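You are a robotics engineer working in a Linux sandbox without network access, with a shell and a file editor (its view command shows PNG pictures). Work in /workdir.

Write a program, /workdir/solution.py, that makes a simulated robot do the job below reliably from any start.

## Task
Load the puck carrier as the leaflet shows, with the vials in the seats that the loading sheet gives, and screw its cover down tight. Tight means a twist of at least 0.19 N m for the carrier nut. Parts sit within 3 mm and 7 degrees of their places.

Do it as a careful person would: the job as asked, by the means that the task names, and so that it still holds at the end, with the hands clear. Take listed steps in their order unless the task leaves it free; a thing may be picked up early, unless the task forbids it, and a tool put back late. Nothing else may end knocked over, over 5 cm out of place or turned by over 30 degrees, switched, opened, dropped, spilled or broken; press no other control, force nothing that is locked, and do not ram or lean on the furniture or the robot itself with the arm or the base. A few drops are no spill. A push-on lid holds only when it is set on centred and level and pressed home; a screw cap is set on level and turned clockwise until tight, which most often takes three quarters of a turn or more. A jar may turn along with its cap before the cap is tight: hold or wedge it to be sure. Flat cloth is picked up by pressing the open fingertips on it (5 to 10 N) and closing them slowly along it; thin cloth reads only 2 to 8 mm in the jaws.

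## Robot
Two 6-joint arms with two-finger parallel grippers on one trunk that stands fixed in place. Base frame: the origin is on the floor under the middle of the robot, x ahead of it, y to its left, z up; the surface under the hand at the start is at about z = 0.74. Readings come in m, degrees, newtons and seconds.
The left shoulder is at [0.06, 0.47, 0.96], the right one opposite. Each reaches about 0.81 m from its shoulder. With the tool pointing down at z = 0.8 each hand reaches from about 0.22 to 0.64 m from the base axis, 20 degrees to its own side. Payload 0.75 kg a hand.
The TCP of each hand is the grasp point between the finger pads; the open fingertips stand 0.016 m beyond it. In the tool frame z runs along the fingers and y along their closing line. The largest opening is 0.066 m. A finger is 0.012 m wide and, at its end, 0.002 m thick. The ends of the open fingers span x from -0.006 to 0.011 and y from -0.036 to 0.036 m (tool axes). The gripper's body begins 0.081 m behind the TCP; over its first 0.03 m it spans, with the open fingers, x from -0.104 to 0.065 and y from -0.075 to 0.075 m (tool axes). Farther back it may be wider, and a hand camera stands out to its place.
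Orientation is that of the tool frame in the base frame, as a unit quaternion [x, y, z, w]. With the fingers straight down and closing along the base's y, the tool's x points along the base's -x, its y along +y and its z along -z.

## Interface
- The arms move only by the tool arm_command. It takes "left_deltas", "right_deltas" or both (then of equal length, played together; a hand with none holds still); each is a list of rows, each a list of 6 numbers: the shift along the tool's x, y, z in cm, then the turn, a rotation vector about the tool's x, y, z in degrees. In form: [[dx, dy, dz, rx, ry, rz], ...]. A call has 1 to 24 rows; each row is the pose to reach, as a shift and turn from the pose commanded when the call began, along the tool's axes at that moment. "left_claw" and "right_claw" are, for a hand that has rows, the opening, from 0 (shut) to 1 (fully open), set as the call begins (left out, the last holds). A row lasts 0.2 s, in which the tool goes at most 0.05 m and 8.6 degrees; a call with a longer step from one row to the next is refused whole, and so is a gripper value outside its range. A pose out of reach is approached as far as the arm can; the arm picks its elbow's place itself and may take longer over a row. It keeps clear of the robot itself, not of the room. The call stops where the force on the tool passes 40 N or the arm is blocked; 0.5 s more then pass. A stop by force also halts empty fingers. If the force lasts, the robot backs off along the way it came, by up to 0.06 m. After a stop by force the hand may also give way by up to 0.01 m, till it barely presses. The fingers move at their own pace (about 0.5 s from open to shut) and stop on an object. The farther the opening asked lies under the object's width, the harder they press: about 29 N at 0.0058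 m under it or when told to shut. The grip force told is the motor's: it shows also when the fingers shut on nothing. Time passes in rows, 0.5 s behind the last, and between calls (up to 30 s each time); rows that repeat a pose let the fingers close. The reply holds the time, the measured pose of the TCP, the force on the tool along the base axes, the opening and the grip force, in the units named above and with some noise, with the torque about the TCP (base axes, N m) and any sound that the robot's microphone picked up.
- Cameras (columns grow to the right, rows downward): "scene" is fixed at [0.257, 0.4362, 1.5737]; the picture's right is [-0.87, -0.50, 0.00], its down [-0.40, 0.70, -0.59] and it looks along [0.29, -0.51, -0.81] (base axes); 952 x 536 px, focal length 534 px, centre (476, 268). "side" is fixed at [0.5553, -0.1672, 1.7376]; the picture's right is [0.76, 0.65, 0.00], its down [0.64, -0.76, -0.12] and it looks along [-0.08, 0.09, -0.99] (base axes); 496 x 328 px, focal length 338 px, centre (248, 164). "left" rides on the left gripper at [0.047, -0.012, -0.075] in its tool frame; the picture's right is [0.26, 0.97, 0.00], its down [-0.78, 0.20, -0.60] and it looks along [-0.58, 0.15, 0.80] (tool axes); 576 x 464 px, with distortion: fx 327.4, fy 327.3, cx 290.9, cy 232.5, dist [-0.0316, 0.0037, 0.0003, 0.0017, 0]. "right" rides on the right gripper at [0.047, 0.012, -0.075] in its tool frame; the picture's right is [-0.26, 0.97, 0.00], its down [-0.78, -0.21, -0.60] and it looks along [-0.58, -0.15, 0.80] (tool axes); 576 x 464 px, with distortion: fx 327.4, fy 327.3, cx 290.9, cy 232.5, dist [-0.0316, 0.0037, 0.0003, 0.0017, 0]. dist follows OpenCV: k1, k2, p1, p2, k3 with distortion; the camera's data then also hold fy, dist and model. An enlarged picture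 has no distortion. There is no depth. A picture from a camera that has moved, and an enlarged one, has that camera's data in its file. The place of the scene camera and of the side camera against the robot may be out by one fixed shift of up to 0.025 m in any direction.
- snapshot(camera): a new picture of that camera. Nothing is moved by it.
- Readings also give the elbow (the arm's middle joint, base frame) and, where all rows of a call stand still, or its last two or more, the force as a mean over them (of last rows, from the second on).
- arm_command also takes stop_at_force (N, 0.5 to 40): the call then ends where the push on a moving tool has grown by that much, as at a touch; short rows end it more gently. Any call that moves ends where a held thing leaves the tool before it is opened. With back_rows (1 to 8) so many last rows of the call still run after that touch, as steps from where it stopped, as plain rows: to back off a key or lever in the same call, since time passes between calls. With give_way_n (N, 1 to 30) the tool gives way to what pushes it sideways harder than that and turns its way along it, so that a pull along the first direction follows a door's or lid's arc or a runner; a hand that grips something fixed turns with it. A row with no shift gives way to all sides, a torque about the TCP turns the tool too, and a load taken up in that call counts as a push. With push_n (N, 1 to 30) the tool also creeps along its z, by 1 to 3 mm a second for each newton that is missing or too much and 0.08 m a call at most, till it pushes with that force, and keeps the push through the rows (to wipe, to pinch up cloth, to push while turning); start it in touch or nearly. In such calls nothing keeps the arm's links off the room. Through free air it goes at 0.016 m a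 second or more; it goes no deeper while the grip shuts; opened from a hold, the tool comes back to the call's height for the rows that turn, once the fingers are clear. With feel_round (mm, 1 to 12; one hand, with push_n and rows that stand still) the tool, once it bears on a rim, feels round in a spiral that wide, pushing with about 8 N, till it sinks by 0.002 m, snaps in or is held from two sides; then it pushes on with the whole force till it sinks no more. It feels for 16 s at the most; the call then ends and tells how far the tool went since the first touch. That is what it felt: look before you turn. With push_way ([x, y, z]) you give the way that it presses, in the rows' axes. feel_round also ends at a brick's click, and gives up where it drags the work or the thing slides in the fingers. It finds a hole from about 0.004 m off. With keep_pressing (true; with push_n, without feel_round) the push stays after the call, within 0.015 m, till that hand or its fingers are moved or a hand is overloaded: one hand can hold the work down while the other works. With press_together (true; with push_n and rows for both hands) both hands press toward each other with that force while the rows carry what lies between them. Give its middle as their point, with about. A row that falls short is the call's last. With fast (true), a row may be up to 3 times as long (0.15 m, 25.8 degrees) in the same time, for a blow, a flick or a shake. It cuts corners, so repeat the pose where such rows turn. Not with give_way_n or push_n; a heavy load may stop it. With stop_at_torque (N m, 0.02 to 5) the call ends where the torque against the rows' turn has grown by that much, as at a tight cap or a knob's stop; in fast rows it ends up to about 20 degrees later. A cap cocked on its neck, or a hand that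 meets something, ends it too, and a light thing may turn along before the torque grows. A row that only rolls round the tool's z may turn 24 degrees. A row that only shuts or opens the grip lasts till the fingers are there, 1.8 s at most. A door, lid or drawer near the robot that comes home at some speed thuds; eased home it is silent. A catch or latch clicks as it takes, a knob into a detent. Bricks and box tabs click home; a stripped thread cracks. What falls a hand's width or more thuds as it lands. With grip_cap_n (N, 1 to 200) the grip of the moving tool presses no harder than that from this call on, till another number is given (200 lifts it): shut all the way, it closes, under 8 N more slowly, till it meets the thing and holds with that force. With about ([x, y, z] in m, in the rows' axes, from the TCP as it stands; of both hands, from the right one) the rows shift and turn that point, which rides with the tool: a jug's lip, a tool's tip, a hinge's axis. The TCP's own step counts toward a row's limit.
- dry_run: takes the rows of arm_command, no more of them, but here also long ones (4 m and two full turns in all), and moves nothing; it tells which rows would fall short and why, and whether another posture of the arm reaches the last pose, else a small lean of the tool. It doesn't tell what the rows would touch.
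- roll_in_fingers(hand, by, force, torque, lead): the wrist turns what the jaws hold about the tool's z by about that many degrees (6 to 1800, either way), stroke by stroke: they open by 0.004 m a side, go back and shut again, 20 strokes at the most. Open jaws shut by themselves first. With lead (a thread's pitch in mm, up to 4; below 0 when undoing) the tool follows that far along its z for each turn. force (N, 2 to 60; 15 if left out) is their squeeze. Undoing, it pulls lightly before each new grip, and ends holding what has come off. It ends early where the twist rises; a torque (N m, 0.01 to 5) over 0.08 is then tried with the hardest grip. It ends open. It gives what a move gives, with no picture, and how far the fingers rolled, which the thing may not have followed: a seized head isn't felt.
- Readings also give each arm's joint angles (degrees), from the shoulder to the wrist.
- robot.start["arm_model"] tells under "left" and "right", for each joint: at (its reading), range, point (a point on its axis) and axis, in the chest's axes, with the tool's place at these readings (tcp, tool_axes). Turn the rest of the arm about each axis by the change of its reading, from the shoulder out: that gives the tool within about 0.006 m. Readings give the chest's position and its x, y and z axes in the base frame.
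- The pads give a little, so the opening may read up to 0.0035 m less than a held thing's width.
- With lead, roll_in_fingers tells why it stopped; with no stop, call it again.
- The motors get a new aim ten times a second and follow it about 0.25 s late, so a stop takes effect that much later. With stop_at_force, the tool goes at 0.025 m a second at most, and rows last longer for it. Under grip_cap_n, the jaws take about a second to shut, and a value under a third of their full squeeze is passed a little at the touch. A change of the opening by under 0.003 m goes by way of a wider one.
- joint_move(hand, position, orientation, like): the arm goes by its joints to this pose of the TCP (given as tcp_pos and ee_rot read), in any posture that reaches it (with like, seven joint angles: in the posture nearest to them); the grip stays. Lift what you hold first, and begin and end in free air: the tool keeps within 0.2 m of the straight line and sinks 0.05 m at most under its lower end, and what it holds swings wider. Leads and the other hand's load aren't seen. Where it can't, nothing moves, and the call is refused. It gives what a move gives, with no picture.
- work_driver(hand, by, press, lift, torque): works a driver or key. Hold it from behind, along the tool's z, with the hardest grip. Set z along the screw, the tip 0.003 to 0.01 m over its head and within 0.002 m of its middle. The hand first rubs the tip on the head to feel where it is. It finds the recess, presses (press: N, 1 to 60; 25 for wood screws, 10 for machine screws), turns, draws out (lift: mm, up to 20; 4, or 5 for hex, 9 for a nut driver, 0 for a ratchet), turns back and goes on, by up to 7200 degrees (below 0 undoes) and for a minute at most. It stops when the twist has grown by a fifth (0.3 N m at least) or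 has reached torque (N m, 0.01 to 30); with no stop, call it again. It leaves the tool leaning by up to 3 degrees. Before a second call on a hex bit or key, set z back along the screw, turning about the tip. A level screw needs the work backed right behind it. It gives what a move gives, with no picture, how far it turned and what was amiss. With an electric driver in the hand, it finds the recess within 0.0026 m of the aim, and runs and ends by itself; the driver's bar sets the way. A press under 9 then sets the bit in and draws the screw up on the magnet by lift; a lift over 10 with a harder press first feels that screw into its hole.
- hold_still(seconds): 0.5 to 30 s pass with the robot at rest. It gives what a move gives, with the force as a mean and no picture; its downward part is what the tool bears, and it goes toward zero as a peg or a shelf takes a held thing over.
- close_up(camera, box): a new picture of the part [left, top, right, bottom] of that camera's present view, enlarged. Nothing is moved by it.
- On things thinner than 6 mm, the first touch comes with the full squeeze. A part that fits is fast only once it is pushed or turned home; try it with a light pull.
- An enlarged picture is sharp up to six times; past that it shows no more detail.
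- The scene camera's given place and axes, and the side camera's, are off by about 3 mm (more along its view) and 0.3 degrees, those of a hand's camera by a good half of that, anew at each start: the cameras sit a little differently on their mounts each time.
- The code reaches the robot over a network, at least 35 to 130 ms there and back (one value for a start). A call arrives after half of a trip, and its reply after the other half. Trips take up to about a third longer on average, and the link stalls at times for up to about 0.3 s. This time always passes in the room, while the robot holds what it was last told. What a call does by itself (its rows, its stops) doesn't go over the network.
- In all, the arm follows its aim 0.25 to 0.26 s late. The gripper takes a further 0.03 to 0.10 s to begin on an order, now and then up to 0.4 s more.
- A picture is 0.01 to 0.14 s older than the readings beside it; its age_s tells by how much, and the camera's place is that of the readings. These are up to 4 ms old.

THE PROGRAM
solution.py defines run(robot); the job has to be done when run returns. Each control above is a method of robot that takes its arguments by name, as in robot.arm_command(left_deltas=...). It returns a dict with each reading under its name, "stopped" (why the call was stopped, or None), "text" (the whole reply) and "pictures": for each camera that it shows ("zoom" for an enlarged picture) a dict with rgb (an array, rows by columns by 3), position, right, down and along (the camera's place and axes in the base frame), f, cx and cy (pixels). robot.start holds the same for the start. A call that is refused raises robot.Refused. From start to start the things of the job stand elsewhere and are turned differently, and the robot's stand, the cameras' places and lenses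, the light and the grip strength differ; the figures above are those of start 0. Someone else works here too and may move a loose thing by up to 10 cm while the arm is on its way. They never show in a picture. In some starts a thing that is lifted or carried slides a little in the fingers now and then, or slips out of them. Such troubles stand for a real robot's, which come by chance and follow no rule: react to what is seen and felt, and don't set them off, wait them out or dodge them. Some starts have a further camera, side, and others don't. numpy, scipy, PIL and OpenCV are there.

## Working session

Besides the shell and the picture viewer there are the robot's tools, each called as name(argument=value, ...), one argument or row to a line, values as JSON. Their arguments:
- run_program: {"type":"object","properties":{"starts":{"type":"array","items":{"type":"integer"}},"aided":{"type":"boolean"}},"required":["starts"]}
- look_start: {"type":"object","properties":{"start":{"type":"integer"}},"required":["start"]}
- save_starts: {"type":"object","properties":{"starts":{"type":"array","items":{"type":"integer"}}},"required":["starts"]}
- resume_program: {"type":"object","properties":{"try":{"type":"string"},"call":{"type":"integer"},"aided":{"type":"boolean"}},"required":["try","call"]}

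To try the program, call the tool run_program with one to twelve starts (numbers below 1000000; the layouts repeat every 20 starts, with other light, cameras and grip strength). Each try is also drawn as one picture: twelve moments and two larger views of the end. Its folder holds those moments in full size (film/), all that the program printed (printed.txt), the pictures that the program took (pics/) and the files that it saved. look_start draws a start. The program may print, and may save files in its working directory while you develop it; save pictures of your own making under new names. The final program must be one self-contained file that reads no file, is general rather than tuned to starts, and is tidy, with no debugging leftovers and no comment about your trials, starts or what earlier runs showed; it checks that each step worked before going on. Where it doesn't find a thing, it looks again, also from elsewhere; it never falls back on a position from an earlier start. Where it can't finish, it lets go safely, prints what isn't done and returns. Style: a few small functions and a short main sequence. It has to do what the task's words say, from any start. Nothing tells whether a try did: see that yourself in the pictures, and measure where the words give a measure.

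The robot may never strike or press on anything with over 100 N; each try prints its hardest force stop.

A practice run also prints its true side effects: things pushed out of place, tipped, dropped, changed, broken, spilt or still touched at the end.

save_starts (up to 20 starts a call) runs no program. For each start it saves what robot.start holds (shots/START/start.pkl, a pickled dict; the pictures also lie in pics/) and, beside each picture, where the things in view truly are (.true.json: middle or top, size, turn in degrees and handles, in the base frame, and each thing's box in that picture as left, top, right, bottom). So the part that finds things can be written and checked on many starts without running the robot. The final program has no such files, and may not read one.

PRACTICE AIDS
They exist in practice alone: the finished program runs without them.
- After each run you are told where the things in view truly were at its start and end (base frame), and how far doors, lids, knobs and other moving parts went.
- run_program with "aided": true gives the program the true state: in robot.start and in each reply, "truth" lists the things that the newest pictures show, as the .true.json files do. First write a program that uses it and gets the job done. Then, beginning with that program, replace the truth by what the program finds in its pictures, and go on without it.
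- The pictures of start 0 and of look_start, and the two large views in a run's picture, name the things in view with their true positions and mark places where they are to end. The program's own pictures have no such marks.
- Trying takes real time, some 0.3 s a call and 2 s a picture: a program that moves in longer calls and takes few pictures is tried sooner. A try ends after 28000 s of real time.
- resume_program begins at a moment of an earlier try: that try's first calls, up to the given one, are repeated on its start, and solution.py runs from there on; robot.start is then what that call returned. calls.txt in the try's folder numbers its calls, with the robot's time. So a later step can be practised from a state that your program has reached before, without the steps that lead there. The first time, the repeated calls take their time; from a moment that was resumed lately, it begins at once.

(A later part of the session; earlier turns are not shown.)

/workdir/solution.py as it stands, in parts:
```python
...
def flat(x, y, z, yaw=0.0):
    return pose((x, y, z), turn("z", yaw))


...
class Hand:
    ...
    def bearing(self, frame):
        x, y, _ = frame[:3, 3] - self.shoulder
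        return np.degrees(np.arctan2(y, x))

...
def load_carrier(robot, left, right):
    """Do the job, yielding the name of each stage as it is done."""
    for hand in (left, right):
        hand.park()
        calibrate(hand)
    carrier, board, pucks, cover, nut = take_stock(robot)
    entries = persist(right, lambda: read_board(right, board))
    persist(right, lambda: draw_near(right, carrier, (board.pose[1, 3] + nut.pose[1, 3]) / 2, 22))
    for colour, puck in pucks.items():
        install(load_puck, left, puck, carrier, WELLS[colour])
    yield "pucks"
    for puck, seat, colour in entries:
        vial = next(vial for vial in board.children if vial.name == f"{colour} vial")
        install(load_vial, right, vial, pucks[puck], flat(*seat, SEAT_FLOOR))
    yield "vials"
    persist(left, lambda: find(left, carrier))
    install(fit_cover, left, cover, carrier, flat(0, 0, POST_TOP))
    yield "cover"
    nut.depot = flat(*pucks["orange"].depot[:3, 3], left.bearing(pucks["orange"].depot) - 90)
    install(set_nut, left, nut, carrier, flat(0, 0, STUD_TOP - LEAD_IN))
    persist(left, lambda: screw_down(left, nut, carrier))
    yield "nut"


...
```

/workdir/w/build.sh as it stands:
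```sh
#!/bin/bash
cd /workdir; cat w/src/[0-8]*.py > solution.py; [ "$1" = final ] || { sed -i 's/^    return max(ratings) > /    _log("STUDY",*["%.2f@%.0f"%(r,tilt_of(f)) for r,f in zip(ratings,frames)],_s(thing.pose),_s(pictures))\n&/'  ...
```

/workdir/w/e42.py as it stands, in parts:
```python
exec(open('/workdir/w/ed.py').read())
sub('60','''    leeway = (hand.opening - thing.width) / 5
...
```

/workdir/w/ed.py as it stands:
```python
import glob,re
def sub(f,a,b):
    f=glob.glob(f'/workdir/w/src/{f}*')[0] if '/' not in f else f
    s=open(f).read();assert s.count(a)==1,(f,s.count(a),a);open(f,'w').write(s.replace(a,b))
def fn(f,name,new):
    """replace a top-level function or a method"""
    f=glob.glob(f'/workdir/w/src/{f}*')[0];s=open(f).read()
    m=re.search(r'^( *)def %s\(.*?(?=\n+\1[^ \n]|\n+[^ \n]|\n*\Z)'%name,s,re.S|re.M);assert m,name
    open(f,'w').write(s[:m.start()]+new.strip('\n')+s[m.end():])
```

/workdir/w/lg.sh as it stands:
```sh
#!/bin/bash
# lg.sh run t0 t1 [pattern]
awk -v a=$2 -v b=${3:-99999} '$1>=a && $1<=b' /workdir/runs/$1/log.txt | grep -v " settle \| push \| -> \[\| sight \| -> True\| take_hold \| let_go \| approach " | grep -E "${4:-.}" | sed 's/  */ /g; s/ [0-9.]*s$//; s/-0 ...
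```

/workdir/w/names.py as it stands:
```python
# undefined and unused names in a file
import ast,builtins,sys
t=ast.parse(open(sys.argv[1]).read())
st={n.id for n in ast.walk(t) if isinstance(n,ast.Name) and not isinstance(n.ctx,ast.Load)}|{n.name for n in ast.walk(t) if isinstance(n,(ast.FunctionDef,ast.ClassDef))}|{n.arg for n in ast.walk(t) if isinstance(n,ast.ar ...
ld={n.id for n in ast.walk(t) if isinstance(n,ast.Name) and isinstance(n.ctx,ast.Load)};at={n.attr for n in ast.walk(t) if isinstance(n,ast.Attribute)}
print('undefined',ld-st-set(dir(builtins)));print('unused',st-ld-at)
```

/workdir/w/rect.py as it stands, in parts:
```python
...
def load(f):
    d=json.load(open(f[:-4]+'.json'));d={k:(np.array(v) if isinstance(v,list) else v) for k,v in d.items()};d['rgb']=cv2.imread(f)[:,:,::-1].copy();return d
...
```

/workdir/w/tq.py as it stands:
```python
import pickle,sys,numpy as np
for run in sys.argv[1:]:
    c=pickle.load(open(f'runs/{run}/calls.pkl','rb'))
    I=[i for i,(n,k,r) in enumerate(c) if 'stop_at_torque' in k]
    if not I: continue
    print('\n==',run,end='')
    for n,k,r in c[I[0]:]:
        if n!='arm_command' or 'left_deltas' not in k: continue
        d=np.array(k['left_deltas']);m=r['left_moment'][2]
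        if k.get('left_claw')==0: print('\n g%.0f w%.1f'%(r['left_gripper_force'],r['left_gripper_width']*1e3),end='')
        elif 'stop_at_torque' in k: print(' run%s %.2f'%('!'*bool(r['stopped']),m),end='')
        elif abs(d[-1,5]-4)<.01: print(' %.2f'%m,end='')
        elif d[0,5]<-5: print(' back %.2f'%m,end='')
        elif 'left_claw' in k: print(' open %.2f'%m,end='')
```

```bash
cd /workdir; python3 w/tq.py 027_start46 027_start43| cut -c1-150; echo; python3 - <<'EOF'
import pickle,glob,numpy as np
R=[];O=[];B=[]
for f in sorted(glob.glob('/workdir/runs/0[23][167]_*/calls.pkl')):
    c=pickle.load(open(f,'rb'))
    I=[i for i,(n,k,r) in enumerate(c) if 'stop_at_torque' in k]
    if not I: continue
    for n,k,r in c[I[0]:]:
        if n!='arm_command' or 'left_deltas' not in k: continue
        d=np.array(k['left_deltas']);m=r['left_moment'][2]
        if 'stop_at_torque' in k and not r['stopped']: R.append(m)
        elif 'stop_at_torque' in k: last=r['text']
        elif d[0,5]<-5: B.append(m)
        elif abs(k.get('left_claw',0)-44/66)<.01: O.append(m)
for n,x in(('run',R),('open',O),('back',B)): print(n,len(x),np.mean(x).round(3),np.std(x).round(3))
print([l for l in last.split('\n') if 'stop' in l])
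EOF
```

```text
== 027_start46 run 0.04 open 0.05 back -0.03 open 0.00 open 0.00 open 0.01 open 0.02 back 0.01
 g26 w23.6 run 0.02 open 0.03 back -0.06
 g26 w23.6 run 0.05 open 0.03 back -0.01
 g26 w23.5 run 0.06 open 0.01 back -0.03
 g27 w24.0 run 0.05 open 0.05 back -0.03
 g26 w24.1 run 0.07 open 0.05 back -0.04
 g26 w23.8 run 0.08 open 0.04 back -0.03
 g26 w23.7 run 0.04 open 0.03 back 0.03
 g25 w23.8 run! -0.18 0.23 0.26 0.20 0.21 0.14 0.14 0.13 open 0.02 back -0.02
 g26 w23.4 run! -0.17 0.19 0.29 0.23 0.13 0.14 0.18 0.00 open 0.04 back -0.04
 g26 w23.8 run! -0.16 0.25 0.24 0.21 0.18 0.13 0.14 0.19 open 0.00 back -0.03
 g26 w23.5 run! -0.15 0.19 0.19 0.11 0.13 0.16 0.21 0.17 open 0.00 back -0.02
 g26 w23.6 run! -0.16 0.27 0.19 0.12 0.12 0.21 0.01 0.18 open 0.02 open 0.04 open 0.02 open 0.01
== 027_start43 run 0.05 open 0.01 back 0.00 open -0.04 open -0.07 open -0.04 open 0.05 back -0.06
 g22 w23.9 run 0.06 open 0.06 back -0.03
 g22 w23.6 run 0.09 open 0.01 back -0.06
 g23 w24.0 run 0.07 open -0.01 back -0.01
 g23 w23.9 run 0.07 open 0.00 back -0.03
 g23 w24.3 run 0.05 open -0.01 back -0.04
 g23 w24.0 run 0.05 open 0.06 back 0.00
 g23 w23.6 run 0.05 open 0.05 back -0.03
 g23 w23.7 run! -0.14 0.17 0.24 0.28 0.28 0.27 0.28 0.21 open 0.01 back -0.03
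 g23 w23.6 run! -0.15 0.23 0.19 0.21 0.19 0.26 0.27 0.25 open 0.00 back -0.02
 g23 w23.3 run! -0.23 0.15 0.19 0.26 0.27 0.25 0.20 0.19 open 0.03 back -0.03
 g23 w23.7 run! -0.21 0.26 0.26 0.26 0.22 0.14 0.11 0.21 open 0.06 back -0.05
 g23 w23.5 run! -0.18 0.26 0.14 0.28 0.18 0.22 0.39 open 0.03 open 0.03 open 0.07 open 0.03

run 264 0.06 0.022
open 318 0.023 0.028
back 318 -0.025 0.023
['stopped in row 2 (left hand): the torque grew by the amount asked; the commanded pose is now the measured one']
```

```bash
cd /workdir; cat > w/e43.py <<'EOF'
exec(open('/workdir/w/ed.py').read())
sub('80','''    nut.depot = flat(*pucks["orange"].depot[:3, 3], left.bearing(pucks["orange"].depot) - 90)
''','''    vacant = pucks["orange"].depot
    nut.depot = flat(*vacant[:3, 3], left.bearing(vacant) - 90)
''')
EOF
python3 w/e43.py; w/build.sh final; awk 'length>120' solution.py; wc -l solution.py; python3 w/names.py solution.py; w/build.sh
```

```text
1421 solution.py
undefined set()
unused {'run', '__init__', '_'}
```

run_program(
  starts=[62,63,64,65,66,67,68,69,70,71,72,73],
)

```text
start 62: the program ran to its end; ended at 997 s after 754 calls; force stops 0; side effects: none; picture: runs/032_start62/film.png
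truly, at the start (base frame, m): puck carrier middle [0.534, -0.035, 0.779], turned -110.0 degrees; orange vial puck middle [0.486, 0.158, 0.763], turned 99.0 degrees; teal vial puck middle [0.455, 0.274, 0.763], turned -69.0 degrees; red sample vial middle [0.635, -0.286, 0.763], turned 87.0 degrees; yellow sample vial middle [0.589, -0.208, 0.763], turned 87.0 degrees; blue sample vial middle [0.581, -0.36, 0.763], turned 87.0 degrees; green sample vial middle [0.639, -0.211, 0.763], turned 87.0 degrees; black sample vial middle [0.585, -0.284, 0.763], turned 87.0 degrees; green sample vial middle [0.583, -0.322, 0.763], turned 87.0 degrees; blue sample vial middle [0.631, -0.362, 0.763], turned 87.0 degrees; red sample vial middle [0.587, -0.246, 0.763], turned 87.0 degrees; yellow sample vial middle [0.633, -0.324, 0.763], turned 87.0 degrees; carrier cover middle [0.595, 0.249, 0.763], turned -75.0 degrees; carrier nut middle [0.524, 0.23, 0.76], turned 105.0 degrees; puck board middle [0.529, 0.231, 0.75], turned -75.0 degrees; vial board middle [0.55, -0.282, 0.746], turned -93.0 degrees
truly, at the end (base frame, m): puck carrier middle [0.313, 0.032, 0.779], turned -99.0 degrees; orange vial puck middle [0.32, 0.077, 0.763], turned 83.0 degrees; teal vial puck middle [0.307, -0.011, 0.763], turned -96.0 degrees; red sample vial middle [0.318, 0.057, 0.778], turned 142.0 degrees; yellow sample vial middle [0.288, -0.003, 0.778], turned 114.0 degrees; blue sample vial middle [0.327, -0.007, 0.778], turned 132.0 degrees; green sample vial middle [0.335, 0.093, 0.778], turned 156.0 degrees; black sample vial middle [0.339, 0.069, 0.778], turned 87.0 degrees; green sample vial middle [0.309, 0.009, 0.778], turned -166.0 degrees; blue sample vial middle [0.31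, 0.096, 0.778], turned 150.0 degrees; red sample vial middle [0.293, -0.027, 0.778], turned -177.0 degrees; yellow sample vial middle [0.299, 0.073, 0.778], turned 173.0 degrees; carrier cover middle [0.313, 0.032, 0.803], turned -99.0 degrees; carrier nut middle [0.313, 0.032, 0.815], turned 2.0 degrees; puck board middle [0.529, 0.231, 0.75], turned -75.0 degrees; vial board middle [0.549, -0.282, 0.746], turned -93.0 degrees
The carrier is loaded and its nut is tight.

start 63: the program ran to its end; ended at 1152 s after 778 calls; force stops 0; side effects: none; picture: runs/032_start63/film.png
truly, at the start (base frame, m): puck carrier middle [0.528, -0.046, 0.779], turned -99.0 degrees; orange vial puck middle [0.483, 0.165, 0.763], turned 81.0 degrees; teal vial puck middle [0.489, 0.285, 0.763], turned -87.0 degrees; red sample vial middle [0.625, -0.276, 0.763], turned 93.0 degrees; yellow sample vial middle [0.57, -0.203, 0.763], turned 93.0 degrees; blue sample vial middle [0.579, -0.355, 0.763], turned 93.0 degrees; green sample vial middle [0.62, -0.2, 0.763], turned 93.0 degrees; black sample vial middle [0.575, -0.279, 0.763], turned 93.0 degrees; green sample vial middle [0.577, -0.317, 0.763], turned 93.0 degrees; blue sample vial middle [0.629, -0.352, 0.763], turned 93.0 degrees; red sample vial middle [0.572, -0.241, 0.763], turned 93.0 degrees; yellow sample vial middle [0.627, -0.314, 0.763], turned 93.0 degrees; carrier cover middle [0.614, 0.219, 0.763], turned -93.0 degrees; carrier nut middle [0.541, 0.223, 0.76], turned 87.0 degrees; puck board middle [0.546, 0.222, 0.75], turned -93.0 degrees; vial board middle [0.54, -0.281, 0.746], turned -87.0 degrees
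truly, at the end (base frame, m): puck carrier middle [0.312, 0.022, 0.779], turned -80.0 degrees; orange vial puck middle [0.305, 0.067, 0.763], turned 100.0 degrees; teal vial puck middle [0.32, -0.021, 0.763], turned -81.0 degrees; red sample vial middle [0.308, 0.047, 0.778], turned 177.0 degrees; yellow sample vial middle [0.3, -0.019, 0.778], turned 125.0 degrees; blue sample vial middle [0.339, -0.011, 0.778], turned 141.0 degrees; green sample vial middle [0.314, 0.086, 0.778], turned -40.0 degrees; black sample vial middle [0.325, 0.064, 0.778], turned 126.0 degrees; green sample vial middle [0.317, 0.0, 0.778], turned 135.0 degrees; blue sample vial middle [0.29, 0.082, 0.778], turned 146.0 degrees; red sample vial middle [0.311, -0.04, 0.778], turned 98.0 degrees; yellow sample vial middle [0.286, 0.058, 0.778], turned 142.0 degrees; carrier cover middle [0.312, 0.022, 0.803], turned -80.0 degrees; carrier nut middle [0.312, 0.022, 0.815], turned -11.0 degrees; vial board middle [0.538, -0.283, 0.746], turned -86.0 degrees; puck board middle [0.546, 0.224, 0.75], turned -93.0 degrees
Trouble: a move broke off: stopped in row 8 (right hand): the held thing left the tool; the commanded pose is now the measured one.
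The carrier is loaded and its nut is tight.

start 64: the program ran to its end; ended at 1123 s after 833 calls; force stops 0; side effects: none; picture: runs/032_start64/film.png
truly, at the start (base frame, m): puck carrier middle [0.524, -0.047, 0.779], turned -95.0 degrees; orange vial puck middle [0.473, 0.163, 0.763], turned 80.0 degrees; teal vial puck middle [0.483, 0.283, 0.763], turned -88.0 degrees; red sample vial middle [0.607, -0.27, 0.763], turned 89.0 degrees; yellow sample vial middle [0.558, -0.194, 0.763], turned 89.0 degrees; blue sample vial middle [0.557, -0.346, 0.763], turned 89.0 degrees; green sample vial middle [0.608, -0.194, 0.763], turned 89.0 degrees; black sample vial middle [0.557, -0.27, 0.763], turned 89.0 degrees; green sample vial middle [0.557, -0.308, 0.763], turned 89.0 degrees; blue sample vial middle [0.607, -0.346, 0.763], turned 89.0 degrees; red sample vial middle [0.558, -0.232, 0.763], turned 89.0 degrees; yellow sample vial middle [0.607, -0.308, 0.763], turned 89.0 degrees; carrier cover middle [0.605, 0.213, 0.763], turned -94.0 degrees; carrier nut middle [0.533, 0.219, 0.76], turned 86.0 degrees; puck board middle [0.538, 0.218, 0.75], turned -94.0 degrees; vial board middle [0.522, -0.269, 0.746], turned -91.0 degrees
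truly, at the end (base frame, m): puck carrier middle [0.321, -0.016, 0.779], turned -142.0 degrees; orange vial puck middle [0.357, 0.012, 0.763], turned 38.0 degrees; teal vial puck middle [0.285, -0.042, 0.763], turned -143.0 degrees; red sample vial middle [0.341, 0.0, 0.778], turned 108.0 degrees; yellow sample vial middle [0.279, -0.022, 0.778], turned 94.0 degrees; blue sample vial middle [0.303, -0.054, 0.778], turned 146.0 degrees; green sample vial middle [0.378, 0.014, 0.778], turned 139.0 degrees; black sample vial middle [0.365, -0.007, 0.778], turned -173.0 degrees; green sample vial middle [0.302, -0.03, 0.778], turned 163.0 degrees; blue sample vial middle [0.363, 0.033, 0.778], turned 117.0 degrees; red sample vial middle [0.264, -0.043, 0.778], turned 148.0 degrees; yellow sample vial middle [0.34, 0.025, 0.778], turned 133.0 degrees; carrier cover middle [0.321, -0.016, 0.803], turned -143.0 degrees; carrier nut middle [0.321, -0.016, 0.815], turned -21.0 degrees; vial board middle [0.522, -0.27, 0.746], turned -90.0 degrees; puck board middle [0.538, 0.218, 0.75], turned -94.0 degrees
Trouble: the teal puck is not to be seen at its place.
The carrier is loaded and its nut is tight.

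start 65: the program ran to its end; ended at 1089 s after 808 calls; force stops 0; side effects: none; picture: runs/032_start65/film.png
truly, at the start (base frame, m): puck carrier middle [0.528, -0.019, 0.779], turned -88.0 degrees; orange vial puck middle [0.478, 0.156, 0.763], turned 79.0 degrees; teal vial puck middle [0.488, 0.276, 0.763], turned -89.0 degrees; red sample vial middle [0.588, -0.274, 0.763], turned 81.0 degrees; yellow sample vial middle [0.55, -0.191, 0.763], turned 81.0 degrees; blue sample vial middle [0.527, -0.341, 0.763], turned 81.0 degrees; green sample vial middle [0.6, -0.198, 0.763], turned 81.0 degrees; black sample vial middle [0.539, -0.266, 0.763], turned 81.0 degrees; green sample vial middle [0.533, -0.303, 0.763], turned 81.0 degrees; blue sample vial middle [0.576, -0.349, 0.763], turned 81.0 degrees; red sample vial middle [0.545, -0.228, 0.763], turned 81.0 degrees; yellow sample vial middle [0.582, -0.311, 0.763], turned 81.0 degrees; carrier cover middle [0.611, 0.205, 0.763], turned -95.0 degrees; carrier nut middle [0.538, 0.211, 0.76], turned 85.0 degrees; puck board middle [0.543, 0.211, 0.75], turned -95.0 degrees; vial board middle [0.504, -0.26, 0.746], turned -99.0 degrees
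truly, at the end (base frame, m): puck carrier middle [0.314, -0.002, 0.779], turned -97.0 degrees; orange vial puck middle [0.32, 0.044, 0.763], turned 85.0 degrees; teal vial puck middle [0.308, -0.046, 0.763], turned -96.0 degrees; red sample vial middle [0.318, 0.023, 0.778], turned 133.0 degrees; yellow sample vial middle [0.289, -0.037, 0.778], turned 124.0 degrees; blue sample vial middle [0.328, -0.041, 0.778], turned 117.0 degrees; green sample vial middle [0.334, 0.06, 0.778], turned 139.0 degrees; black sample vial middle [0.339, 0.036, 0.778], turned 90.0 degrees; green sample vial middle [0.31, -0.025, 0.778], turned 105.0 degrees; blue sample vial middle [0.309, 0.062, 0.778], turned 129.0 degrees; red sample vial middle [0.294, -0.061, 0.778], turned 167.0 degrees; yellow sample vial middle [0.299, 0.039, 0.778], turned 152.0 degrees; carrier cover middle [0.314, -0.002, 0.803], turned -97.0 degrees; carrier nut middle [0.314, -0.002, 0.815], turned -17.0 degrees; vial board middle [0.503, -0.259, 0.746], turned -98.0 degrees; puck board middle [0.543, 0.211, 0.75], turned -95.0 degrees
The carrier is loaded and its nut is tight.

start 66: the program ran to its end; ended at 1100 s after 822 calls; force stops 0; side effects: none; picture: runs/032_start66/film.png
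truly, at the start (base frame, m): puck carrier middle [0.543, -0.048, 0.779], turned -90.0 degrees; orange vial puck middle [0.481, 0.162, 0.763], turned 91.0 degrees; teal vial puck middle [0.466, 0.281, 0.763], turned -77.0 degrees; red sample vial middle [0.592, -0.284, 0.763], turned 87.0 degrees; yellow sample vial middle [0.546, -0.206, 0.763], turned 87.0 degrees; blue sample vial middle [0.539, -0.358, 0.763], turned 87.0 degrees; green sample vial middle [0.596, -0.208, 0.763], turned 87.0 degrees; black sample vial middle [0.542, -0.282, 0.763], turned 87.0 degrees; green sample vial middle [0.541, -0.32, 0.763], turned 87.0 degrees; blue sample vial middle [0.589, -0.36, 0.763], turned 87.0 degrees; red sample vial middle [0.544, -0.244, 0.763], turned 87.0 degrees; yellow sample vial middle [0.591, -0.322, 0.763], turned 87.0 degrees; carrier cover middle [0.601, 0.237, 0.763], turned -83.0 degrees; carrier nut middle [0.528, 0.228, 0.76], turned 97.0 degrees; puck board middle [0.533, 0.229, 0.75], turned -83.0 degrees; vial board middle [0.507, -0.28, 0.746], turned -93.0 degrees
truly, at the end (base frame, m): puck carrier middle [0.318, 0.026, 0.779], turned -87.0 degrees; orange vial puck middle [0.316, 0.071, 0.763], turned 92.0 degrees; teal vial puck middle [0.32, -0.018, 0.763], turned -87.0 degrees; red sample vial middle [0.316, 0.05, 0.778], turned 162.0 degrees; yellow sample vial middle [0.3, -0.013, 0.778], turned 122.0 degrees; blue sample vial middle [0.34, -0.011, 0.778], turned 143.0 degrees; green sample vial middle [0.328, 0.089, 0.778], turned 156.0 degrees; black sample vial middle [0.336, 0.065, 0.778], turned 107.0 degrees; green sample vial middle [0.319, 0.003, 0.778], turned 122.0 degrees; blue sample vial middle [0.303, 0.088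, 0.778], turned 142.0 degrees; red sample vial middle [0.309, -0.036, 0.778], turned -178.0 degrees; yellow sample vial middle [0.296, 0.065, 0.778], turned 130.0 degrees; carrier cover middle [0.318, 0.025, 0.803], turned -87.0 degrees; carrier nut middle [0.318, 0.026, 0.815], turned -2.0 degrees; vial board middle [0.507, -0.281, 0.746], turned -93.0 degrees; puck board middle [0.533, 0.228, 0.75], turned -83.0 degrees
Trouble: the teal puck is not to be seen at its place.
The carrier is loaded and its nut is tight.

start 67: the program ran to its end; ended at 1011 s after 720 calls; force stops 0; side effects: none; picture: runs/032_start67/film.png
truly, at the start (base frame, m): puck carrier middle [0.54, -0.052, 0.779], turned -81.0 degrees; orange vial puck middle [0.467, 0.149, 0.763], turned 85.0 degrees; teal vial puck middle [0.464, 0.27, 0.763], turned -83.0 degrees; red sample vial middle [0.592, -0.294, 0.763], turned 88.0 degrees; yellow sample vial middle [0.545, -0.217, 0.763], turned 88.0 degrees; blue sample vial middle [0.54, -0.368, 0.763], turned 88.0 degrees; green sample vial middle [0.595, -0.218, 0.763], turned 88.0 degrees; black sample vial middle [0.542, -0.292, 0.763], turned 88.0 degrees; green sample vial middle [0.541, -0.33, 0.763], turned 88.0 degrees; blue sample vial middle [0.59, -0.37, 0.763], turned 88.0 degrees; red sample vial middle [0.544, -0.255, 0.763], turned 88.0 degrees; yellow sample vial middle [0.591, -0.332, 0.763], turned 88.0 degrees; carrier cover middle [0.594, 0.212, 0.763], turned -89.0 degrees; carrier nut middle [0.521, 0.211, 0.76], turned 91.0 degrees; vial board middle [0.507, -0.291, 0.746], turned -92.0 degrees; purple sample vial middle [0.594, -0.256, 0.763], turned 88.0 degrees
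truly, at the end (base frame, m): puck carrier middle [0.312, 0.023, 0.779], turned -67.0 degrees; orange vial puck middle [0.294, 0.064, 0.763], turned 114.0 degrees; teal vial puck middle [0.329, -0.018, 0.763], turned -69.0 degrees; red sample vial middle [0.303, 0.046, 0.778], turned 54.0 degrees; yellow sample vial middle [0.309, -0.019, 0.778], turned 120.0 degrees; blue sample vial middle [0.345, -0.005, 0.778], turned 131.0 degrees; green sample vial middle [0.298, 0.084, 0.778], turned 180.0 degrees; black sample vial middle [0.315, 0.067, 0.778], turned 125.0 degrees; green sample vial middle [0.322, 0.001, 0.778], turned 144.0 degrees; blue sample vial middle [0.276, 0.075, 0.778], turned 147.0 degrees; red sample vial middle [0.324, -0.038, 0.778], turned 101.0 degrees; yellow sample vial middle [0.279, 0.051, 0.778], turned 142.0 degrees; carrier cover middle [0.312, 0.022, 0.803], turned -67.0 degrees; carrier nut middle [0.312, 0.023, 0.815], turned -7.0 degrees; vial board middle [0.507, -0.291, 0.746], turned -92.0 degrees; puck board middle [0.526, 0.211, 0.75], turned -89.0 degrees
The carrier is loaded and its nut is tight.

start 68: the program ran to its end; ended at 1023 s after 765 calls; force stops 0; side effects: none; picture: runs/032_start68/film.png
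truly, at the start (base frame, m): puck carrier middle [0.527, -0.047, 0.779], turned -97.0 degrees; orange vial puck middle [0.461, 0.172, 0.763], turned 75.0 degrees; teal vial puck middle [0.479, 0.291, 0.763], turned -93.0 degrees; red sample vial middle [0.628, -0.272, 0.763], turned 88.0 degrees; yellow sample vial middle [0.58, -0.195, 0.763], turned 88.0 degrees; blue sample vial middle [0.576, -0.347, 0.763], turned 88.0 degrees; green sample vial middle [0.63, -0.196, 0.763], turned 88.0 degrees; black sample vial middle [0.578, -0.271, 0.763], turned 88.0 degrees; green sample vial middle [0.577, -0.309, 0.763], turned 88.0 degrees; blue sample vial middle [0.626, -0.348, 0.763], turned 88.0 degrees; red sample vial middle [0.579, -0.233, 0.763], turned 88.0 degrees; yellow sample vial middle [0.627, -0.31, 0.763], turned 88.0 degrees; carrier cover middle [0.596, 0.212, 0.763], turned -99.0 degrees; carrier nut middle [0.524, 0.223, 0.76], turned 81.0 degrees; puck board middle [0.529, 0.222, 0.75], turned -99.0 degrees; vial board middle [0.543, -0.27, 0.746], turned -92.0 degrees
truly, at the end (base frame, m): puck carrier middle [0.318, 0.029, 0.779], turned -90.0 degrees; orange vial puck middle [0.319, 0.074, 0.763], turned 92.0 degrees; teal vial puck middle [0.318, -0.015, 0.763], turned -91.0 degrees; red sample vial middle [0.319, 0.053, 0.778], turned 153.0 degrees; yellow sample vial middle [0.299, -0.009, 0.778], turned 114.0 degrees; blue sample vial middle [0.338, -0.009, 0.778], turned 134.0 degrees; green sample vial middle [0.33, 0.091, 0.778], turned 158.0 degrees; black sample vial middle [0.339, 0.068, 0.778], turned 108.0 degrees; green sample vial middle [0.319, 0.006, 0.778], turned 113.0 degrees; blue sample vial middle [0.306, 0.091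, 0.778], turned 144.0 degrees; red sample vial middle [0.306, -0.032, 0.778], turned -174.0 degrees; yellow sample vial middle [0.299, 0.068, 0.778], turned 131.0 degrees; carrier cover middle [0.318, 0.03, 0.803], turned -90.0 degrees; carrier nut middle [0.318, 0.029, 0.815], turned -17.0 degrees; vial board middle [0.543, -0.27, 0.746], turned -92.0 degrees; puck board middle [0.529, 0.222, 0.75], turned -99.0 degrees
The carrier is loaded and its nut is tight.

start 69: the program ran to its end; ended at 1030 s after 758 calls; force stops 0; side effects: none; picture: runs/032_start69/film.png
truly, at the start (base frame, m): puck carrier middle [0.531, -0.021, 0.779], turned -100.0 degrees; orange vial puck middle [0.487, 0.171, 0.763], turned 85.0 degrees; teal vial puck middle [0.485, 0.292, 0.763], turned -83.0 degrees; red sample vial middle [0.593, -0.287, 0.763], turned 86.0 degrees; yellow sample vial middle [0.549, -0.208, 0.763], turned 86.0 degrees; blue sample vial middle [0.538, -0.359, 0.763], turned 86.0 degrees; green sample vial middle [0.599, -0.211, 0.763], turned 86.0 degrees; black sample vial middle [0.543, -0.283, 0.763], turned 86.0 degrees; green sample vial middle [0.541, -0.321, 0.763], turned 86.0 degrees; blue sample vial middle [0.588, -0.363, 0.763], turned 86.0 degrees; red sample vial middle [0.546, -0.245, 0.763], turned 86.0 degrees; yellow sample vial middle [0.59, -0.325, 0.763], turned 86.0 degrees; carrier cover middle [0.614, 0.234, 0.763], turned -89.0 degrees; carrier nut middle [0.541, 0.233, 0.76], turned 91.0 degrees; vial board middle [0.508, -0.281, 0.746], turned -94.0 degrees; puck board middle [0.546, 0.233, 0.75], turned -89.0 degrees
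truly, at the end (base frame, m): puck carrier middle [0.313, 0.02, 0.779], turned -71.0 degrees; orange vial puck middle [0.299, 0.062, 0.763], turned 109.0 degrees; teal vial puck middle [0.329, -0.022, 0.763], turned -71.0 degrees; red sample vial middle [0.307, 0.043, 0.778], turned 171.0 degrees; yellow sample vial middle [0.308, -0.023, 0.778], turned 121.0 degrees; blue sample vial middle [0.346, -0.009, 0.778], turned 130.0 degrees; green sample vial middle [0.306, 0.082, 0.778], turned 178.0 degrees; black sample vial middle [0.32, 0.063, 0.778], turned 117.0 degrees; green sample vial middle [0.322, -0.002, 0.778], turned 129.0 degrees; blue sample vial middle [0.283, 0.075, 0.778], turned 143.0 degrees; red sample vial middle [0.323, -0.042, 0.778], turned 90.0 degrees; yellow sample vial middle [0.283, 0.05, 0.778], turned 139.0 degrees; carrier cover middle [0.313, 0.019, 0.803], turned -71.0 degrees; carrier nut middle [0.313, 0.02, 0.815], turned -10.0 degrees; vial board middle [0.508, -0.281, 0.746], turned -94.0 degrees; puck board middle [0.546, 0.233, 0.75], turned -89.0 degrees
The carrier is loaded and its nut is tight.

start 70: the program ran to its end; ended at 1227 s after 835 calls; force stops 0; side effects: none; picture: runs/032_start70/film.png
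truly, at the start (base frame, m): puck carrier middle [0.539, -0.032, 0.779], turned -65.0 degrees; orange vial puck middle [0.479, 0.158, 0.763], turned 84.0 degrees; teal vial puck middle [0.48, 0.278, 0.763], turned -84.0 degrees; red sample vial middle [0.624, -0.293, 0.763], turned 95.0 degrees; yellow sample vial middle [0.568, -0.222, 0.763], turned 95.0 degrees; blue sample vial middle [0.582, -0.373, 0.763], turned 95.0 degrees; green sample vial middle [0.617, -0.217, 0.763], turned 95.0 degrees; black sample vial middle [0.575, -0.297, 0.763], turned 95.0 degrees; green sample vial middle [0.578, -0.335, 0.763], turned 95.0 degrees; blue sample vial middle [0.631, -0.368, 0.763], turned 95.0 degrees; red sample vial middle [0.571, -0.259, 0.763], turned 95.0 degrees; yellow sample vial middle [0.628, -0.331, 0.763], turned 95.0 degrees; carrier cover middle [0.608, 0.218, 0.763], turned -90.0 degrees; carrier nut middle [0.535, 0.218, 0.76], turned 90.0 degrees; puck board middle [0.54, 0.218, 0.75], turned -90.0 degrees; vial board middle [0.54, -0.3, 0.746], turned -85.0 degrees
truly, at the end (base frame, m): puck carrier middle [0.314, 0.001, 0.779], turned -65.0 degrees; orange vial puck middle [0.295, 0.042, 0.763], turned 117.0 degrees; teal vial puck middle [0.333, -0.039, 0.763], turned -67.0 degrees; red sample vial middle [0.305, 0.023, 0.778], turned -177.0 degrees; yellow sample vial middle [0.313, -0.042, 0.778], turned 57.0 degrees; blue sample vial middle [0.349, -0.025, 0.778], turned 133.0 degrees; green sample vial middle [0.298, 0.063, 0.778], turned -166.0 degrees; black sample vial middle [0.316, 0.046, 0.778], turned 138.0 degrees; green sample vial middle [0.325, -0.02, 0.778], turned 142.0 degrees; blue sample vial middle [0.277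, 0.052, 0.778], turned 154.0 degrees; red sample vial middle [0.329, -0.059, 0.778], turned 100.0 degrees; yellow sample vial middle [0.28, 0.028, 0.778], turned 150.0 degrees; carrier cover middle [0.314, 0.0, 0.803], turned -65.0 degrees; carrier nut middle [0.314, 0.001, 0.815], turned -12.0 degrees; vial board middle [0.539, -0.3, 0.746], turned -85.0 degrees; puck board middle [0.54, 0.218, 0.75], turned -90.0 degrees
Trouble: a move broke off: stopped in row 10 (right hand): the held thing left the tool; the commanded pose is now the measured one.
The carrier is loaded and its nut is tight.

start 71: the program ran to its end; ended at 1531 s after 1213 calls; force stops 0; side effects: none; picture: runs/032_start71/film.png
truly, at the start (base frame, m): puck carrier middle [0.529, -0.053, 0.779], turned -82.0 degrees; orange vial puck middle [0.488, 0.182, 0.763], turned 98.0 degrees; teal vial puck middle [0.46, 0.299, 0.763], turned -70.0 degrees; red sample vial middle [0.621, -0.287, 0.763], turned 90.0 degrees; yellow sample vial middle [0.571, -0.212, 0.763], turned 90.0 degrees; blue sample vial middle [0.571, -0.364, 0.763], turned 90.0 degrees; green sample vial middle [0.621, -0.211, 0.763], turned 90.0 degrees; black sample vial middle [0.571, -0.288, 0.763], turned 90.0 degrees; green sample vial middle [0.571, -0.326, 0.763], turned 90.0 degrees; blue sample vial middle [0.621, -0.363, 0.763], turned 90.0 degrees; red sample vial middle [0.571, -0.25, 0.763], turned 90.0 degrees; yellow sample vial middle [0.621, -0.325, 0.763], turned 90.0 degrees; carrier cover middle [0.598, 0.271, 0.763], turned -76.0 degrees; carrier nut middle [0.527, 0.254, 0.76], turned 104.0 degrees; vial board middle [0.536, -0.288, 0.746], turned -90.0 degrees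; purple sample vial middle [0.621, -0.249, 0.763], turned 90.0 degrees
truly, at the end (base frame, m): puck carrier middle [0.312, 0.01, 0.779], turned -4.0 degrees; orange vial puck middle [0.268, 0.013, 0.763], turned 175.0 degrees; teal vial puck middle [0.357, 0.008, 0.763], turned -4.0 degrees; red sample vial middle [0.288, 0.011, 0.778], turned 116.0 degrees; yellow sample vial middle [0.349, -0.011, 0.778], turned 139.0 degrees; blue sample vial middle [0.352, 0.028, 0.778], turned 125.0 degrees; green sample vial middle [0.253, 0.027, 0.778], turned 118.0 degrees; black sample vial middle [0.276, 0.032, 0.778], turned 58.0 degrees; green sample vial middle [0.336, 0.01, 0.778], turned 67.0 degrees; blue sample vial middle [0.25, 0.002, 0.778], turned 156.0 degrees; red sample vial middle [0.373, -0.005, 0.778], turned 81.0 degrees; yellow sample vial middle [0.273, -0.007, 0.778], turned -168.0 degrees; carrier cover middle [0.312, 0.01, 0.803], turned -4.0 degrees; carrier nut middle [0.312, 0.01, 0.815], turned -3.0 degrees; vial board middle [0.536, -0.287, 0.746], turned -90.0 degrees; puck board middle [0.532, 0.255, 0.75], turned -76.0 degrees
Trouble: the orange puck is not to be seen at its place.
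Trouble: the teal puck does not go in.
Trouble: the left arm does not get where it is sent.
The carrier is loaded and its nut is tight.

start 72: the program ran to its end; ended at 950 s after 724 calls; force stops 0; side effects: none; picture: runs/032_start72/film.png
truly, at the start (base frame, m): puck carrier middle [0.536, -0.019, 0.779], turned -102.0 degrees; orange vial puck middle [0.475, 0.149, 0.763], turned 90.0 degrees; teal vial puck middle [0.463, 0.269, 0.763], turned -78.0 degrees; red sample vial middle [0.625, -0.293, 0.763], turned 85.0 degrees; yellow sample vial middle [0.582, -0.213, 0.763], turned 85.0 degrees; blue sample vial middle [0.569, -0.365, 0.763], turned 85.0 degrees; green sample vial middle [0.632, -0.218, 0.763], turned 85.0 degrees; black sample vial middle [0.575, -0.289, 0.763], turned 85.0 degrees; green sample vial middle [0.572, -0.327, 0.763], turned 85.0 degrees; blue sample vial middle [0.619, -0.369, 0.763], turned 85.0 degrees; red sample vial middle [0.579, -0.251, 0.763], turned 85.0 degrees; yellow sample vial middle [0.622, -0.331, 0.763], turned 85.0 degrees; carrier cover middle [0.596, 0.222, 0.763], turned -84.0 degrees; carrier nut middle [0.524, 0.215, 0.76], turned 96.0 degrees; puck board middle [0.529, 0.215, 0.75], turned -84.0 degrees; vial board middle [0.54, -0.286, 0.746], turned -95.0 degrees
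truly, at the end (base frame, m): puck carrier middle [0.313, 0.023, 0.779], turned -85.0 degrees; orange vial puck middle [0.309, 0.068, 0.763], turned 96.0 degrees; teal vial puck middle [0.317, -0.021, 0.763], turned -83.0 degrees; red sample vial middle [0.311, 0.047, 0.778], turned 161.0 degrees; yellow sample vial middle [0.297, -0.017, 0.778], turned 120.0 degrees; blue sample vial middle [0.336, -0.012, 0.778], turned 134.0 degrees; green sample vial middle [0.319, 0.087, 0.778], turned 166.0 degrees; black sample vial middle [0.329, 0.064, 0.778], turned 108.0 degrees; green sample vial middle [0.315, 0.0, 0.778], turned 130.0 degrees; blue sample vial middle [0.295, 0.084, 0.778], turned 149.0 degrees; red sample vial middle [0.307, -0.04, 0.778], turned 180.0 degrees; yellow sample vial middle [0.29, 0.06, 0.778], turned 140.0 degrees; carrier cover middle [0.312, 0.023, 0.803], turned -85.0 degrees; carrier nut middle [0.313, 0.023, 0.815], turned -4.0 degrees; puck board middle [0.529, 0.215, 0.75], turned -84.0 degrees; vial board middle [0.54, -0.286, 0.746], turned -95.0 degrees
The carrier is loaded and its nut is tight.

start 73: the program ran to its end; ended at 997 s after 790 calls; force stops 0; side effects: none; picture: runs/032_start73/film.png
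truly, at the start (base frame, m): puck carrier middle [0.543, -0.033, 0.779], turned -93.0 degrees; orange vial puck middle [0.467, 0.154, 0.763], turned 82.0 degrees; teal vial puck middle [0.472, 0.274, 0.763], turned -86.0 degrees; red sample vial middle [0.617, -0.281, 0.763], turned 86.0 degrees; yellow sample vial middle [0.573, -0.202, 0.763], turned 86.0 degrees; blue sample vial middle [0.562, -0.353, 0.763], turned 86.0 degrees; green sample vial middle [0.623, -0.205, 0.763], turned 86.0 degrees; black sample vial middle [0.568, -0.277, 0.763], turned 86.0 degrees; green sample vial middle [0.565, -0.315, 0.763], turned 86.0 degrees; blue sample vial middle [0.612, -0.357, 0.763], turned 86.0 degrees; red sample vial middle [0.57, -0.239, 0.763], turned 86.0 degrees; yellow sample vial middle [0.615, -0.319, 0.763], turned 86.0 degrees; carrier cover middle [0.598, 0.208, 0.763], turned -92.0 degrees; carrier nut middle [0.525, 0.212, 0.76], turned 88.0 degrees; puck board middle [0.53, 0.211, 0.75], turned -92.0 degrees; vial board middle [0.533, -0.275, 0.746], turned -94.0 degrees
truly, at the end (base frame, m): puck carrier middle [0.312, 0.019, 0.779], turned -101.0 degrees; orange vial puck middle [0.32, 0.063, 0.763], turned 78.0 degrees; teal vial puck middle [0.303, -0.025, 0.763], turned -101.0 degrees; red sample vial middle [0.316, 0.044, 0.778], turned 125.0 degrees; yellow sample vial middle [0.285, -0.014, 0.778], turned 132.0 degrees; blue sample vial middle [0.324, -0.022, 0.778], turned 146.0 degrees; green sample vial middle [0.335, 0.078, 0.778], turned 170.0 degrees; black sample vial middle [0.338, 0.053, 0.778], turned 86.0 degrees; green sample vial middle [0.307, -0.004, 0.778], turned 101.0 degrees; blue sample vial middle [0.312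, 0.083, 0.778], turned 141.0 degrees; red sample vial middle [0.288, -0.039, 0.778], turned 161.0 degrees; yellow sample vial middle [0.299, 0.062, 0.778], turned 148.0 degrees; carrier cover middle [0.312, 0.018, 0.803], turned -101.0 degrees; carrier nut middle [0.312, 0.019, 0.815], turned -13.0 degrees; vial board middle [0.532, -0.275, 0.746], turned -95.0 degrees; puck board middle [0.53, 0.211, 0.75], turned -92.0 degrees
The carrier is loaded and its nut is tight.
```

```bash
cd /workdir; cp -r w/src w/src_032; for r in runs/032_*; do grep -A1 ' tighten ' $r/log.txt | grep -- '->' | awk '{printf "%s ",$3}'; echo -n '| '; done; echo; grep '!!' runs/032_start{64,66,71}/log.txt | cut -c10-110; for s in 64 71; do echo $s; grep -E 'pull_carrier|install|locate.*carrier \((25|40),' runs/032_start$s/log.txt | head -22 | sed 's/ d \[.*//; s/locate c[0-9]* //; s/  */ /g' | cut -c1-80; done
```

```text
0.32 0.29 | 0.30 0.29 | 0.30 0.32 | 0.33 0.29 | 0.26 0.27 0.29 0.27 0.29 | 0.31 0.34 | 0.27 0.26 0.27 0.25 0.26 | 0.25 0.25 0.27 0.27 0.25 | 0.30 0.29 | 0.23 0.32 0.26 0.25 0.30 | 0.32 0.31 | 0.32 0.33 | 
start64/log.txt: 279.2        !! Trouble('the teal puck is not to be seen at its place')
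start66/log.txt: 206.3        !! Trouble('the teal puck is not to be seen at its place')
start71/log.txt: 137.1        !! Trouble('the orange puck is not to be seen at its place')
start71/log.txt: 502.6      !! Trouble('the teal puck does not go in')
start71/log.txt: 528.3     !! Trouble('the left arm does not get where it is sent')
64
 36.1 pull_carrier right carrier [375.0 -20.8]
 39.6 P12 carrier (40, 12) r=0.56 [521.6 -39.1 742.0 -88.4 2.0]
 66.5 P16 carrier (25, 60) r=0.66 [405.3 -36.1 741.7 -140.8 0.3]
 70.9 pull_carrier left carrier [325.0 5.0]
 74.3 P17 carrier (40, 12) r=0.50 [421.1 -18.8 737.1 -142.2 4.0]
 99.3 P19 carrier (25, 60) r=0.45 [318.8 28.7 737.5 -152.6 0.4]
 106.2 pull_carrier right carrier [325.0 5.0]
 109.4 P20 carrier (40, 12) r=0.66 [306.2 28.9 741.1 -150.0 1.1]
 131.4 P23 carrier (25, 60) r=0.52 [317.7 -8.8 741.5 -136.9 0.0]
 131.4 install left orange puck carrier [-45.0 0.0 10.0 180.0 0.0] @call 77 c30
 197.2 install left teal puck carrier [45.0 0.0 10.0 0.0 0.0] @call 133 c87
 293.3 P55 carrier (40, 12) r=0.70 [312.7 -6.7 743.0 -135.4 0.8]
 346.9 install right blue vial teal puck [-6.5 20.0 6.0 0.0 0.0] @call 247 c190
 392.9 install right green vial teal puck [-21.0 0.0 6.0 0.0 0.0] @call 284 c228
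 440.1 install right yellow vial teal puck [-6.5 -20.0 6.0 0.0 0.0] @call 327 c2
 482.9 install right red vial teal puck [17.0 -12.3 6.0 0.0 0.0] @call 363 c312
 521.9 install right blue vial orange puck [17.0 12.3 6.0 0.0 0.0] @call 397 c35
 567.6 install right yellow vial orange puck [-6.5 20.0 6.0 0.0 0.0] @call 433 c
 611.0 install right red vial orange puck [-21.0 0.0 6.0 0.0 0.0] @call 471 c426
 653.8 install right black vial orange puck [-6.5 -20.0 6.0 0.0 0.0] @call 508 c
 701.0 install right green vial orange puck [17.0 -12.3 6.0 0.0 0.0] @call 550 c
 752.9 P178 carrier (40, 12) r=0.57 [332.8 -11.5 743.2 -137.4 1.7]
71
 34.0 pull_carrier right carrier [375.0 -3.4]
 38.3 P12 carrier (40, 12) r=0.52 [531.3 -52.2 746.7 -80.0 2.0]
 64.0 P15 carrier (25, 60) r=0.60 [422.1 -32.1 748.5 -75.4 0.3]
 68.6 pull_carrier left carrier [325.0 5.0]
 72.0 P16 carrier (40, 12) r=0.50 [424.6 -22.8 740.5 -74.2 1.0]
 103.1 P19 carrier (25, 60) r=0.46 [315.0 18.8 741.2 -50.3 0.7]
 103.1 install left orange puck carrier [-45.0 0.0 10.0 180.0 0.0] @call 62 c26
 148.1 P26 carrier (40, 12) r=0.02 [332.2 -7.9 751.5 -39.3 4.4]
 252.6 install left teal puck carrier [45.0 0.0 10.0 0.0 0.0] @call 170 c89
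 513.7 P74 carrier (40, 12) r=0.60 [285.4 -70.9 744.9 -32.4 0.1]
 552.5 P75 carrier (40, 12) r=0.58 [294.3 -64.5 742.2 -31.0 0.0]
 554.6 pull_carrier left carrier [325.0 5.0]
 555.4 P76 carrier (40, 12) r=0.57 [294.2 -64.7 742.6 -31.1 0.2]
 566.6 P80 carrier (40, 12) r=0.57 [294.4 -64.2 742.4 -31.0 0.4]
 592.3 P84 carrier (25, 60) r=0.61 [316.0 13.4 742.1 -2.7 0.3]
 679.9 install right blue vial teal puck [-6.5 20.0 6.0 0.0 0.0] @call 558 c313
 727.7 install right green vial teal puck [-21.0 0.0 6.0 0.0 0.0] @call 597 c351
 771.1 install right yellow vial teal puck [-6.5 -20.0 6.0 0.0 0.0] @call 633 c3
 813.8 install right red vial teal puck [17.0 -12.3 6.0 0.0 0.0] @call 671 c425
 861.3 install right blue vial orange puck [17.0 12.3 6.0 0.0 0.0] @call 713 c46
 909.6 install right yellow vial orange puck [-6.5 20.0 6.0 0.0 0.0] @call 751 c
 960.5 install right red vial orange puck [-21.0 0.0 6.0 0.0 0.0] @call 793 c539
```

```bash
cd /workdir; f(){ W=200 w/lg.sh $1 $2 $3 | grep -E "$4" | sed 's/locate //; s/  */ /g' | cut -c1-${5:-120}; }; echo 71; f 032_start71 120 160 'carrier \(|!!' 100 | head -8; f 032_start71 270 529 'get_through|-> \[|!!|stand_by' 70 | uniq | head -70
```

```text
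71
 130.3 c31 P23 carrier (45, 12) r=0.03 [264.5 3.5 728.2 -59.9 2] d [-19.8 -49.8 -13 -1.3 -1.5 -9.6]
 133.8 c32 P24 carrier (45, 12) r=0.17 [295.5 -34.5 726.4 -36.2 2.6] d [29.3 -50.2 -14.8 -1.9 -1.7 1
 137.1 c33 P25 carrier (45, 12) r=0.02 [336.4 9.9 743.5 -38.7 1.5] d [21.2 9.6 2.3 -1.2 0.9 11.6]
 137.1 !! Trouble('the orange puck is not to be seen at its place')
 148.1 c34 P26 carrier (40, 12) r=0.02 [332.2 -7.9 751.5 -39.3 4.4] d [32.2 -5 10.3 4.3 1.1 11]
 148.1 c35 P27 carrier (120, 180) r=0.51 [288.6 -69.1 746.1 -33.4 0.5] d [51.5 -77.6 4.8 0.1 0.4 16.
 273.1 stand_by right teal puck carrier [45 0 10 0 0]
 280 get_through left teal puck carrier [42.5 0 70 0 0] True
 280 stand_by right teal puck carrier [42.5 0 73 0 0] 1
 502.6 !! Trouble('the teal puck does not go in')
 513.7 stand_by right teal puck carrier [45 0 10 0 0]
 528.3 !! Trouble('the left arm does not get where it is sent')
```

```bash
cd /workdir; awk '$1>=273 && $1<=330' runs/032_start71/log.txt | grep -E 'locate|fit|-> \[|steer' | sed 's/locate //; s/  */ /g; s/ pl .*//' | cut -c1-125 | head -34; awk '$1>=513 && $1<=529' runs/032_start71/log.txt | grep -E 'move|TEXT' | sed 's/  */ /g' | cut -c1-260 | tail -4
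```

```text
 273.1 steer [0.0 0.0 40.0] left [1.7 0.3 3.5] F [0.2 0.3 -3.6] w 57.4
 280.0 c93 P43 carrier (45, 12) r=0.58 [300.7 -79.0 742.0 -34.9 1.6] d [13.6 -8.0 -0.6 -0.8 -1.5 -4.0] 0.3s
 280.0 fit c94 (P43) carrier r=0.53 d [-0.0 -0.1 0.1 0.0 -0.0 -0.1]
 280.0 c95 P43 teal puck (30, 10) r=0.18 [315.0 -112.7 838.5 -39.1 4.6] d [-0.6 -35.7 -6.5 1.6 -2.9 -8.2] 0.5s
 280.0 fit c96 (P43) teal puck r=0.16 d [0.1 0.3 0.4 0.9 -0.2 0.1]
 280.0 c97 P43 teal puck (30, 10) r=0.00 [331.1 -80.8 845.7 -30.5 9.0] d [0.0 0.0 0.0 -0.0 -0.0 -0.0] 0.5s
 280.0 fit c98 (P43) teal puck r=0.00 d [0.0 0.0 -0.0 -0.0 0.0 0.0]
 280.0 c99 P43 teal puck (30, 10) r=0.12 [311.3 -102.0 838.3 -29.7 10.8] d [-13.1 -28.4 -4.4 1.9 0.6 1.3] 0.6s
 280.0 fit c100 (P43) teal puck r=0.11 d [0.3 -0.4 -0.1 0.9 1.0 1.2]
 280.0 c101 P43 teal puck (30, 10) r=0.00 [328.6 -79.4 846.5 -30.2 19.0] d [-0.0 0.0 0.0 0.0 -0.0 0.0] 0.5s
 280.0 fit c102 (P43) teal puck r=0.00 d [0.0 0.0 0.0 -0.0 0.0 0.0]
 280.0 c103 P43 teal puck (30, 10) r=0.12 [317.1 -113.8 845.8 -20.1 23.7] d [-3.6 -35.6 1.4 1.3 -2.7 10.3] 0.6s
 280.0 fit c104 (P43) teal puck r=0.07 d [0.1 -0.1 -0.1 -0.6 0.0 0.0]
 285.1 c105 P44 carrier (45, 12) r=0.62 [294.2 -72.3 743.0 -33.1 0.9] d [4.5 -5.6 0.3 -0.8 -0.5 -2.2] 0.3s
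 285.1 fit c106 (P44) carrier r=0.59 d [-0.0 -0.1 0.1 0.0 0.0 0.1]
 285.1 c107 P44 teal puck (30, 10) r=0.59 [335.3 -79.9 841.7 -31.3 0.3] d [0.1 2.9 -3.7 -0.8 0.7 -0.5] 0.2s
 285.1 fit c108 (P44) teal puck r=0.59 d [-0.0 0.1 -0.0 0.0 0.0 0.1]
 285.1 -> [0.9 9.1 26.1 -0.2 -0.4 -0.3]
 287.4 steer [-5.5 -7.3 -26.1] left [-4.2 -6.0 9.3] F [2.2 -3.5 1.8] w 57.4
 288.2 steer [-4.2 -6.0 9.3] left [-1.2 -1.4 -6.2] F [-0.2 2.3 -1.5] w 57.4
 289.1 steer [-1.2 -1.4 -6.2] left [0.5 -3.8 17.6] F [0.8 -1.6 -3.6] w 57.4
 289.9 steer [0.5 -3.8 17.6] left [1.1 -3.6 13.6] F [0.3 -1.1 -3.5] w 57.4
 291.1 steer [1.1 -3.6 13.6] left [3.1 -3.2 13.0] F [1.8 -3.1 -2.8] w 57.4
 291.9 steer [3.1 -3.2 13.0] left [3.1 -3.2 12.9] F [2.4 -2.1 -3.0] w 57.4
 292.6 steer [3.1 -3.2 12.9] left [3.3 -4.0 11.9] F [0.4 -2.7 -2.5] w 57.4
 293.8 steer [3.3 -4.0 11.9] left [2.8 -1.9 5.5] F [0.5 -2.5 -2.5] w 57.4
 293.8 c109 P45 carrier (45, 12) r=0.62 [291.9 -73.5 740.6 -33.1 1.0] d [3.1 -7.8 -2.1 -1.0 -0.3 -2.2] 0.3s
 293.8 fit c110 (P45) carrier r=0.60 d [-0.0 -0.1 0.1 0.0 0.0 0.1]
 293.8 c111 P45 teal puck (30, 10) r=0.71 [328.3 -86.1 813.2 -31.9 4.1] d [1.5 -0.2 3.2 0.3 -4.6 -0.7] 0.2s
 293.8 fit c112 (P45) teal puck r=0.70 d [0.0 0.0 -0.0 -0.0 -0.1 -0.1]
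 293.8 -> [-1.7 0.0 -2.4 0.6 -4.3 -1.1]
 296.0 steer [1.6 -1.1 2.9] left [2.4 -3.0 6.4] F [1.6 -3.9 -3.3] w 57.4
 296.9 steer [2.4 -3.0 6.4] left [1.0 0.6 -6.0] F [-0.5 1.9 -1.2] w 57.4
 297.9 steer [1.0 0.6 -6.0] left [0.9 -2.5 18.1] F [2.8 -5.0 -2.2] w 57.4
 516.5 move left [278.2 259.1 934.1 136.5 164.2] [295.6 -41.0 885.0 148.2 178.3] [321.1 -96.4 862.7 148.2 178.3]
 520.7 TEXT arm_command None ['left hand out of reach, approached as far as the arm can: row 17 (row 17: the arm is stretched; short by 0.023 m and 0.0 degrees)']
 523.8 move left [302.6 -43.2 885.0 147.8 177.9] [295.6 -41.0 885.0 148.2 178.3] [321.1 -96.4 862.7 148.2 178.3]
 525.2 TEXT arm_command None ['left hand out of reach, approached as far as the arm can: row 4 (row 4: the arm is stretched; short by 0.015 m and 0.0 degrees)']
```

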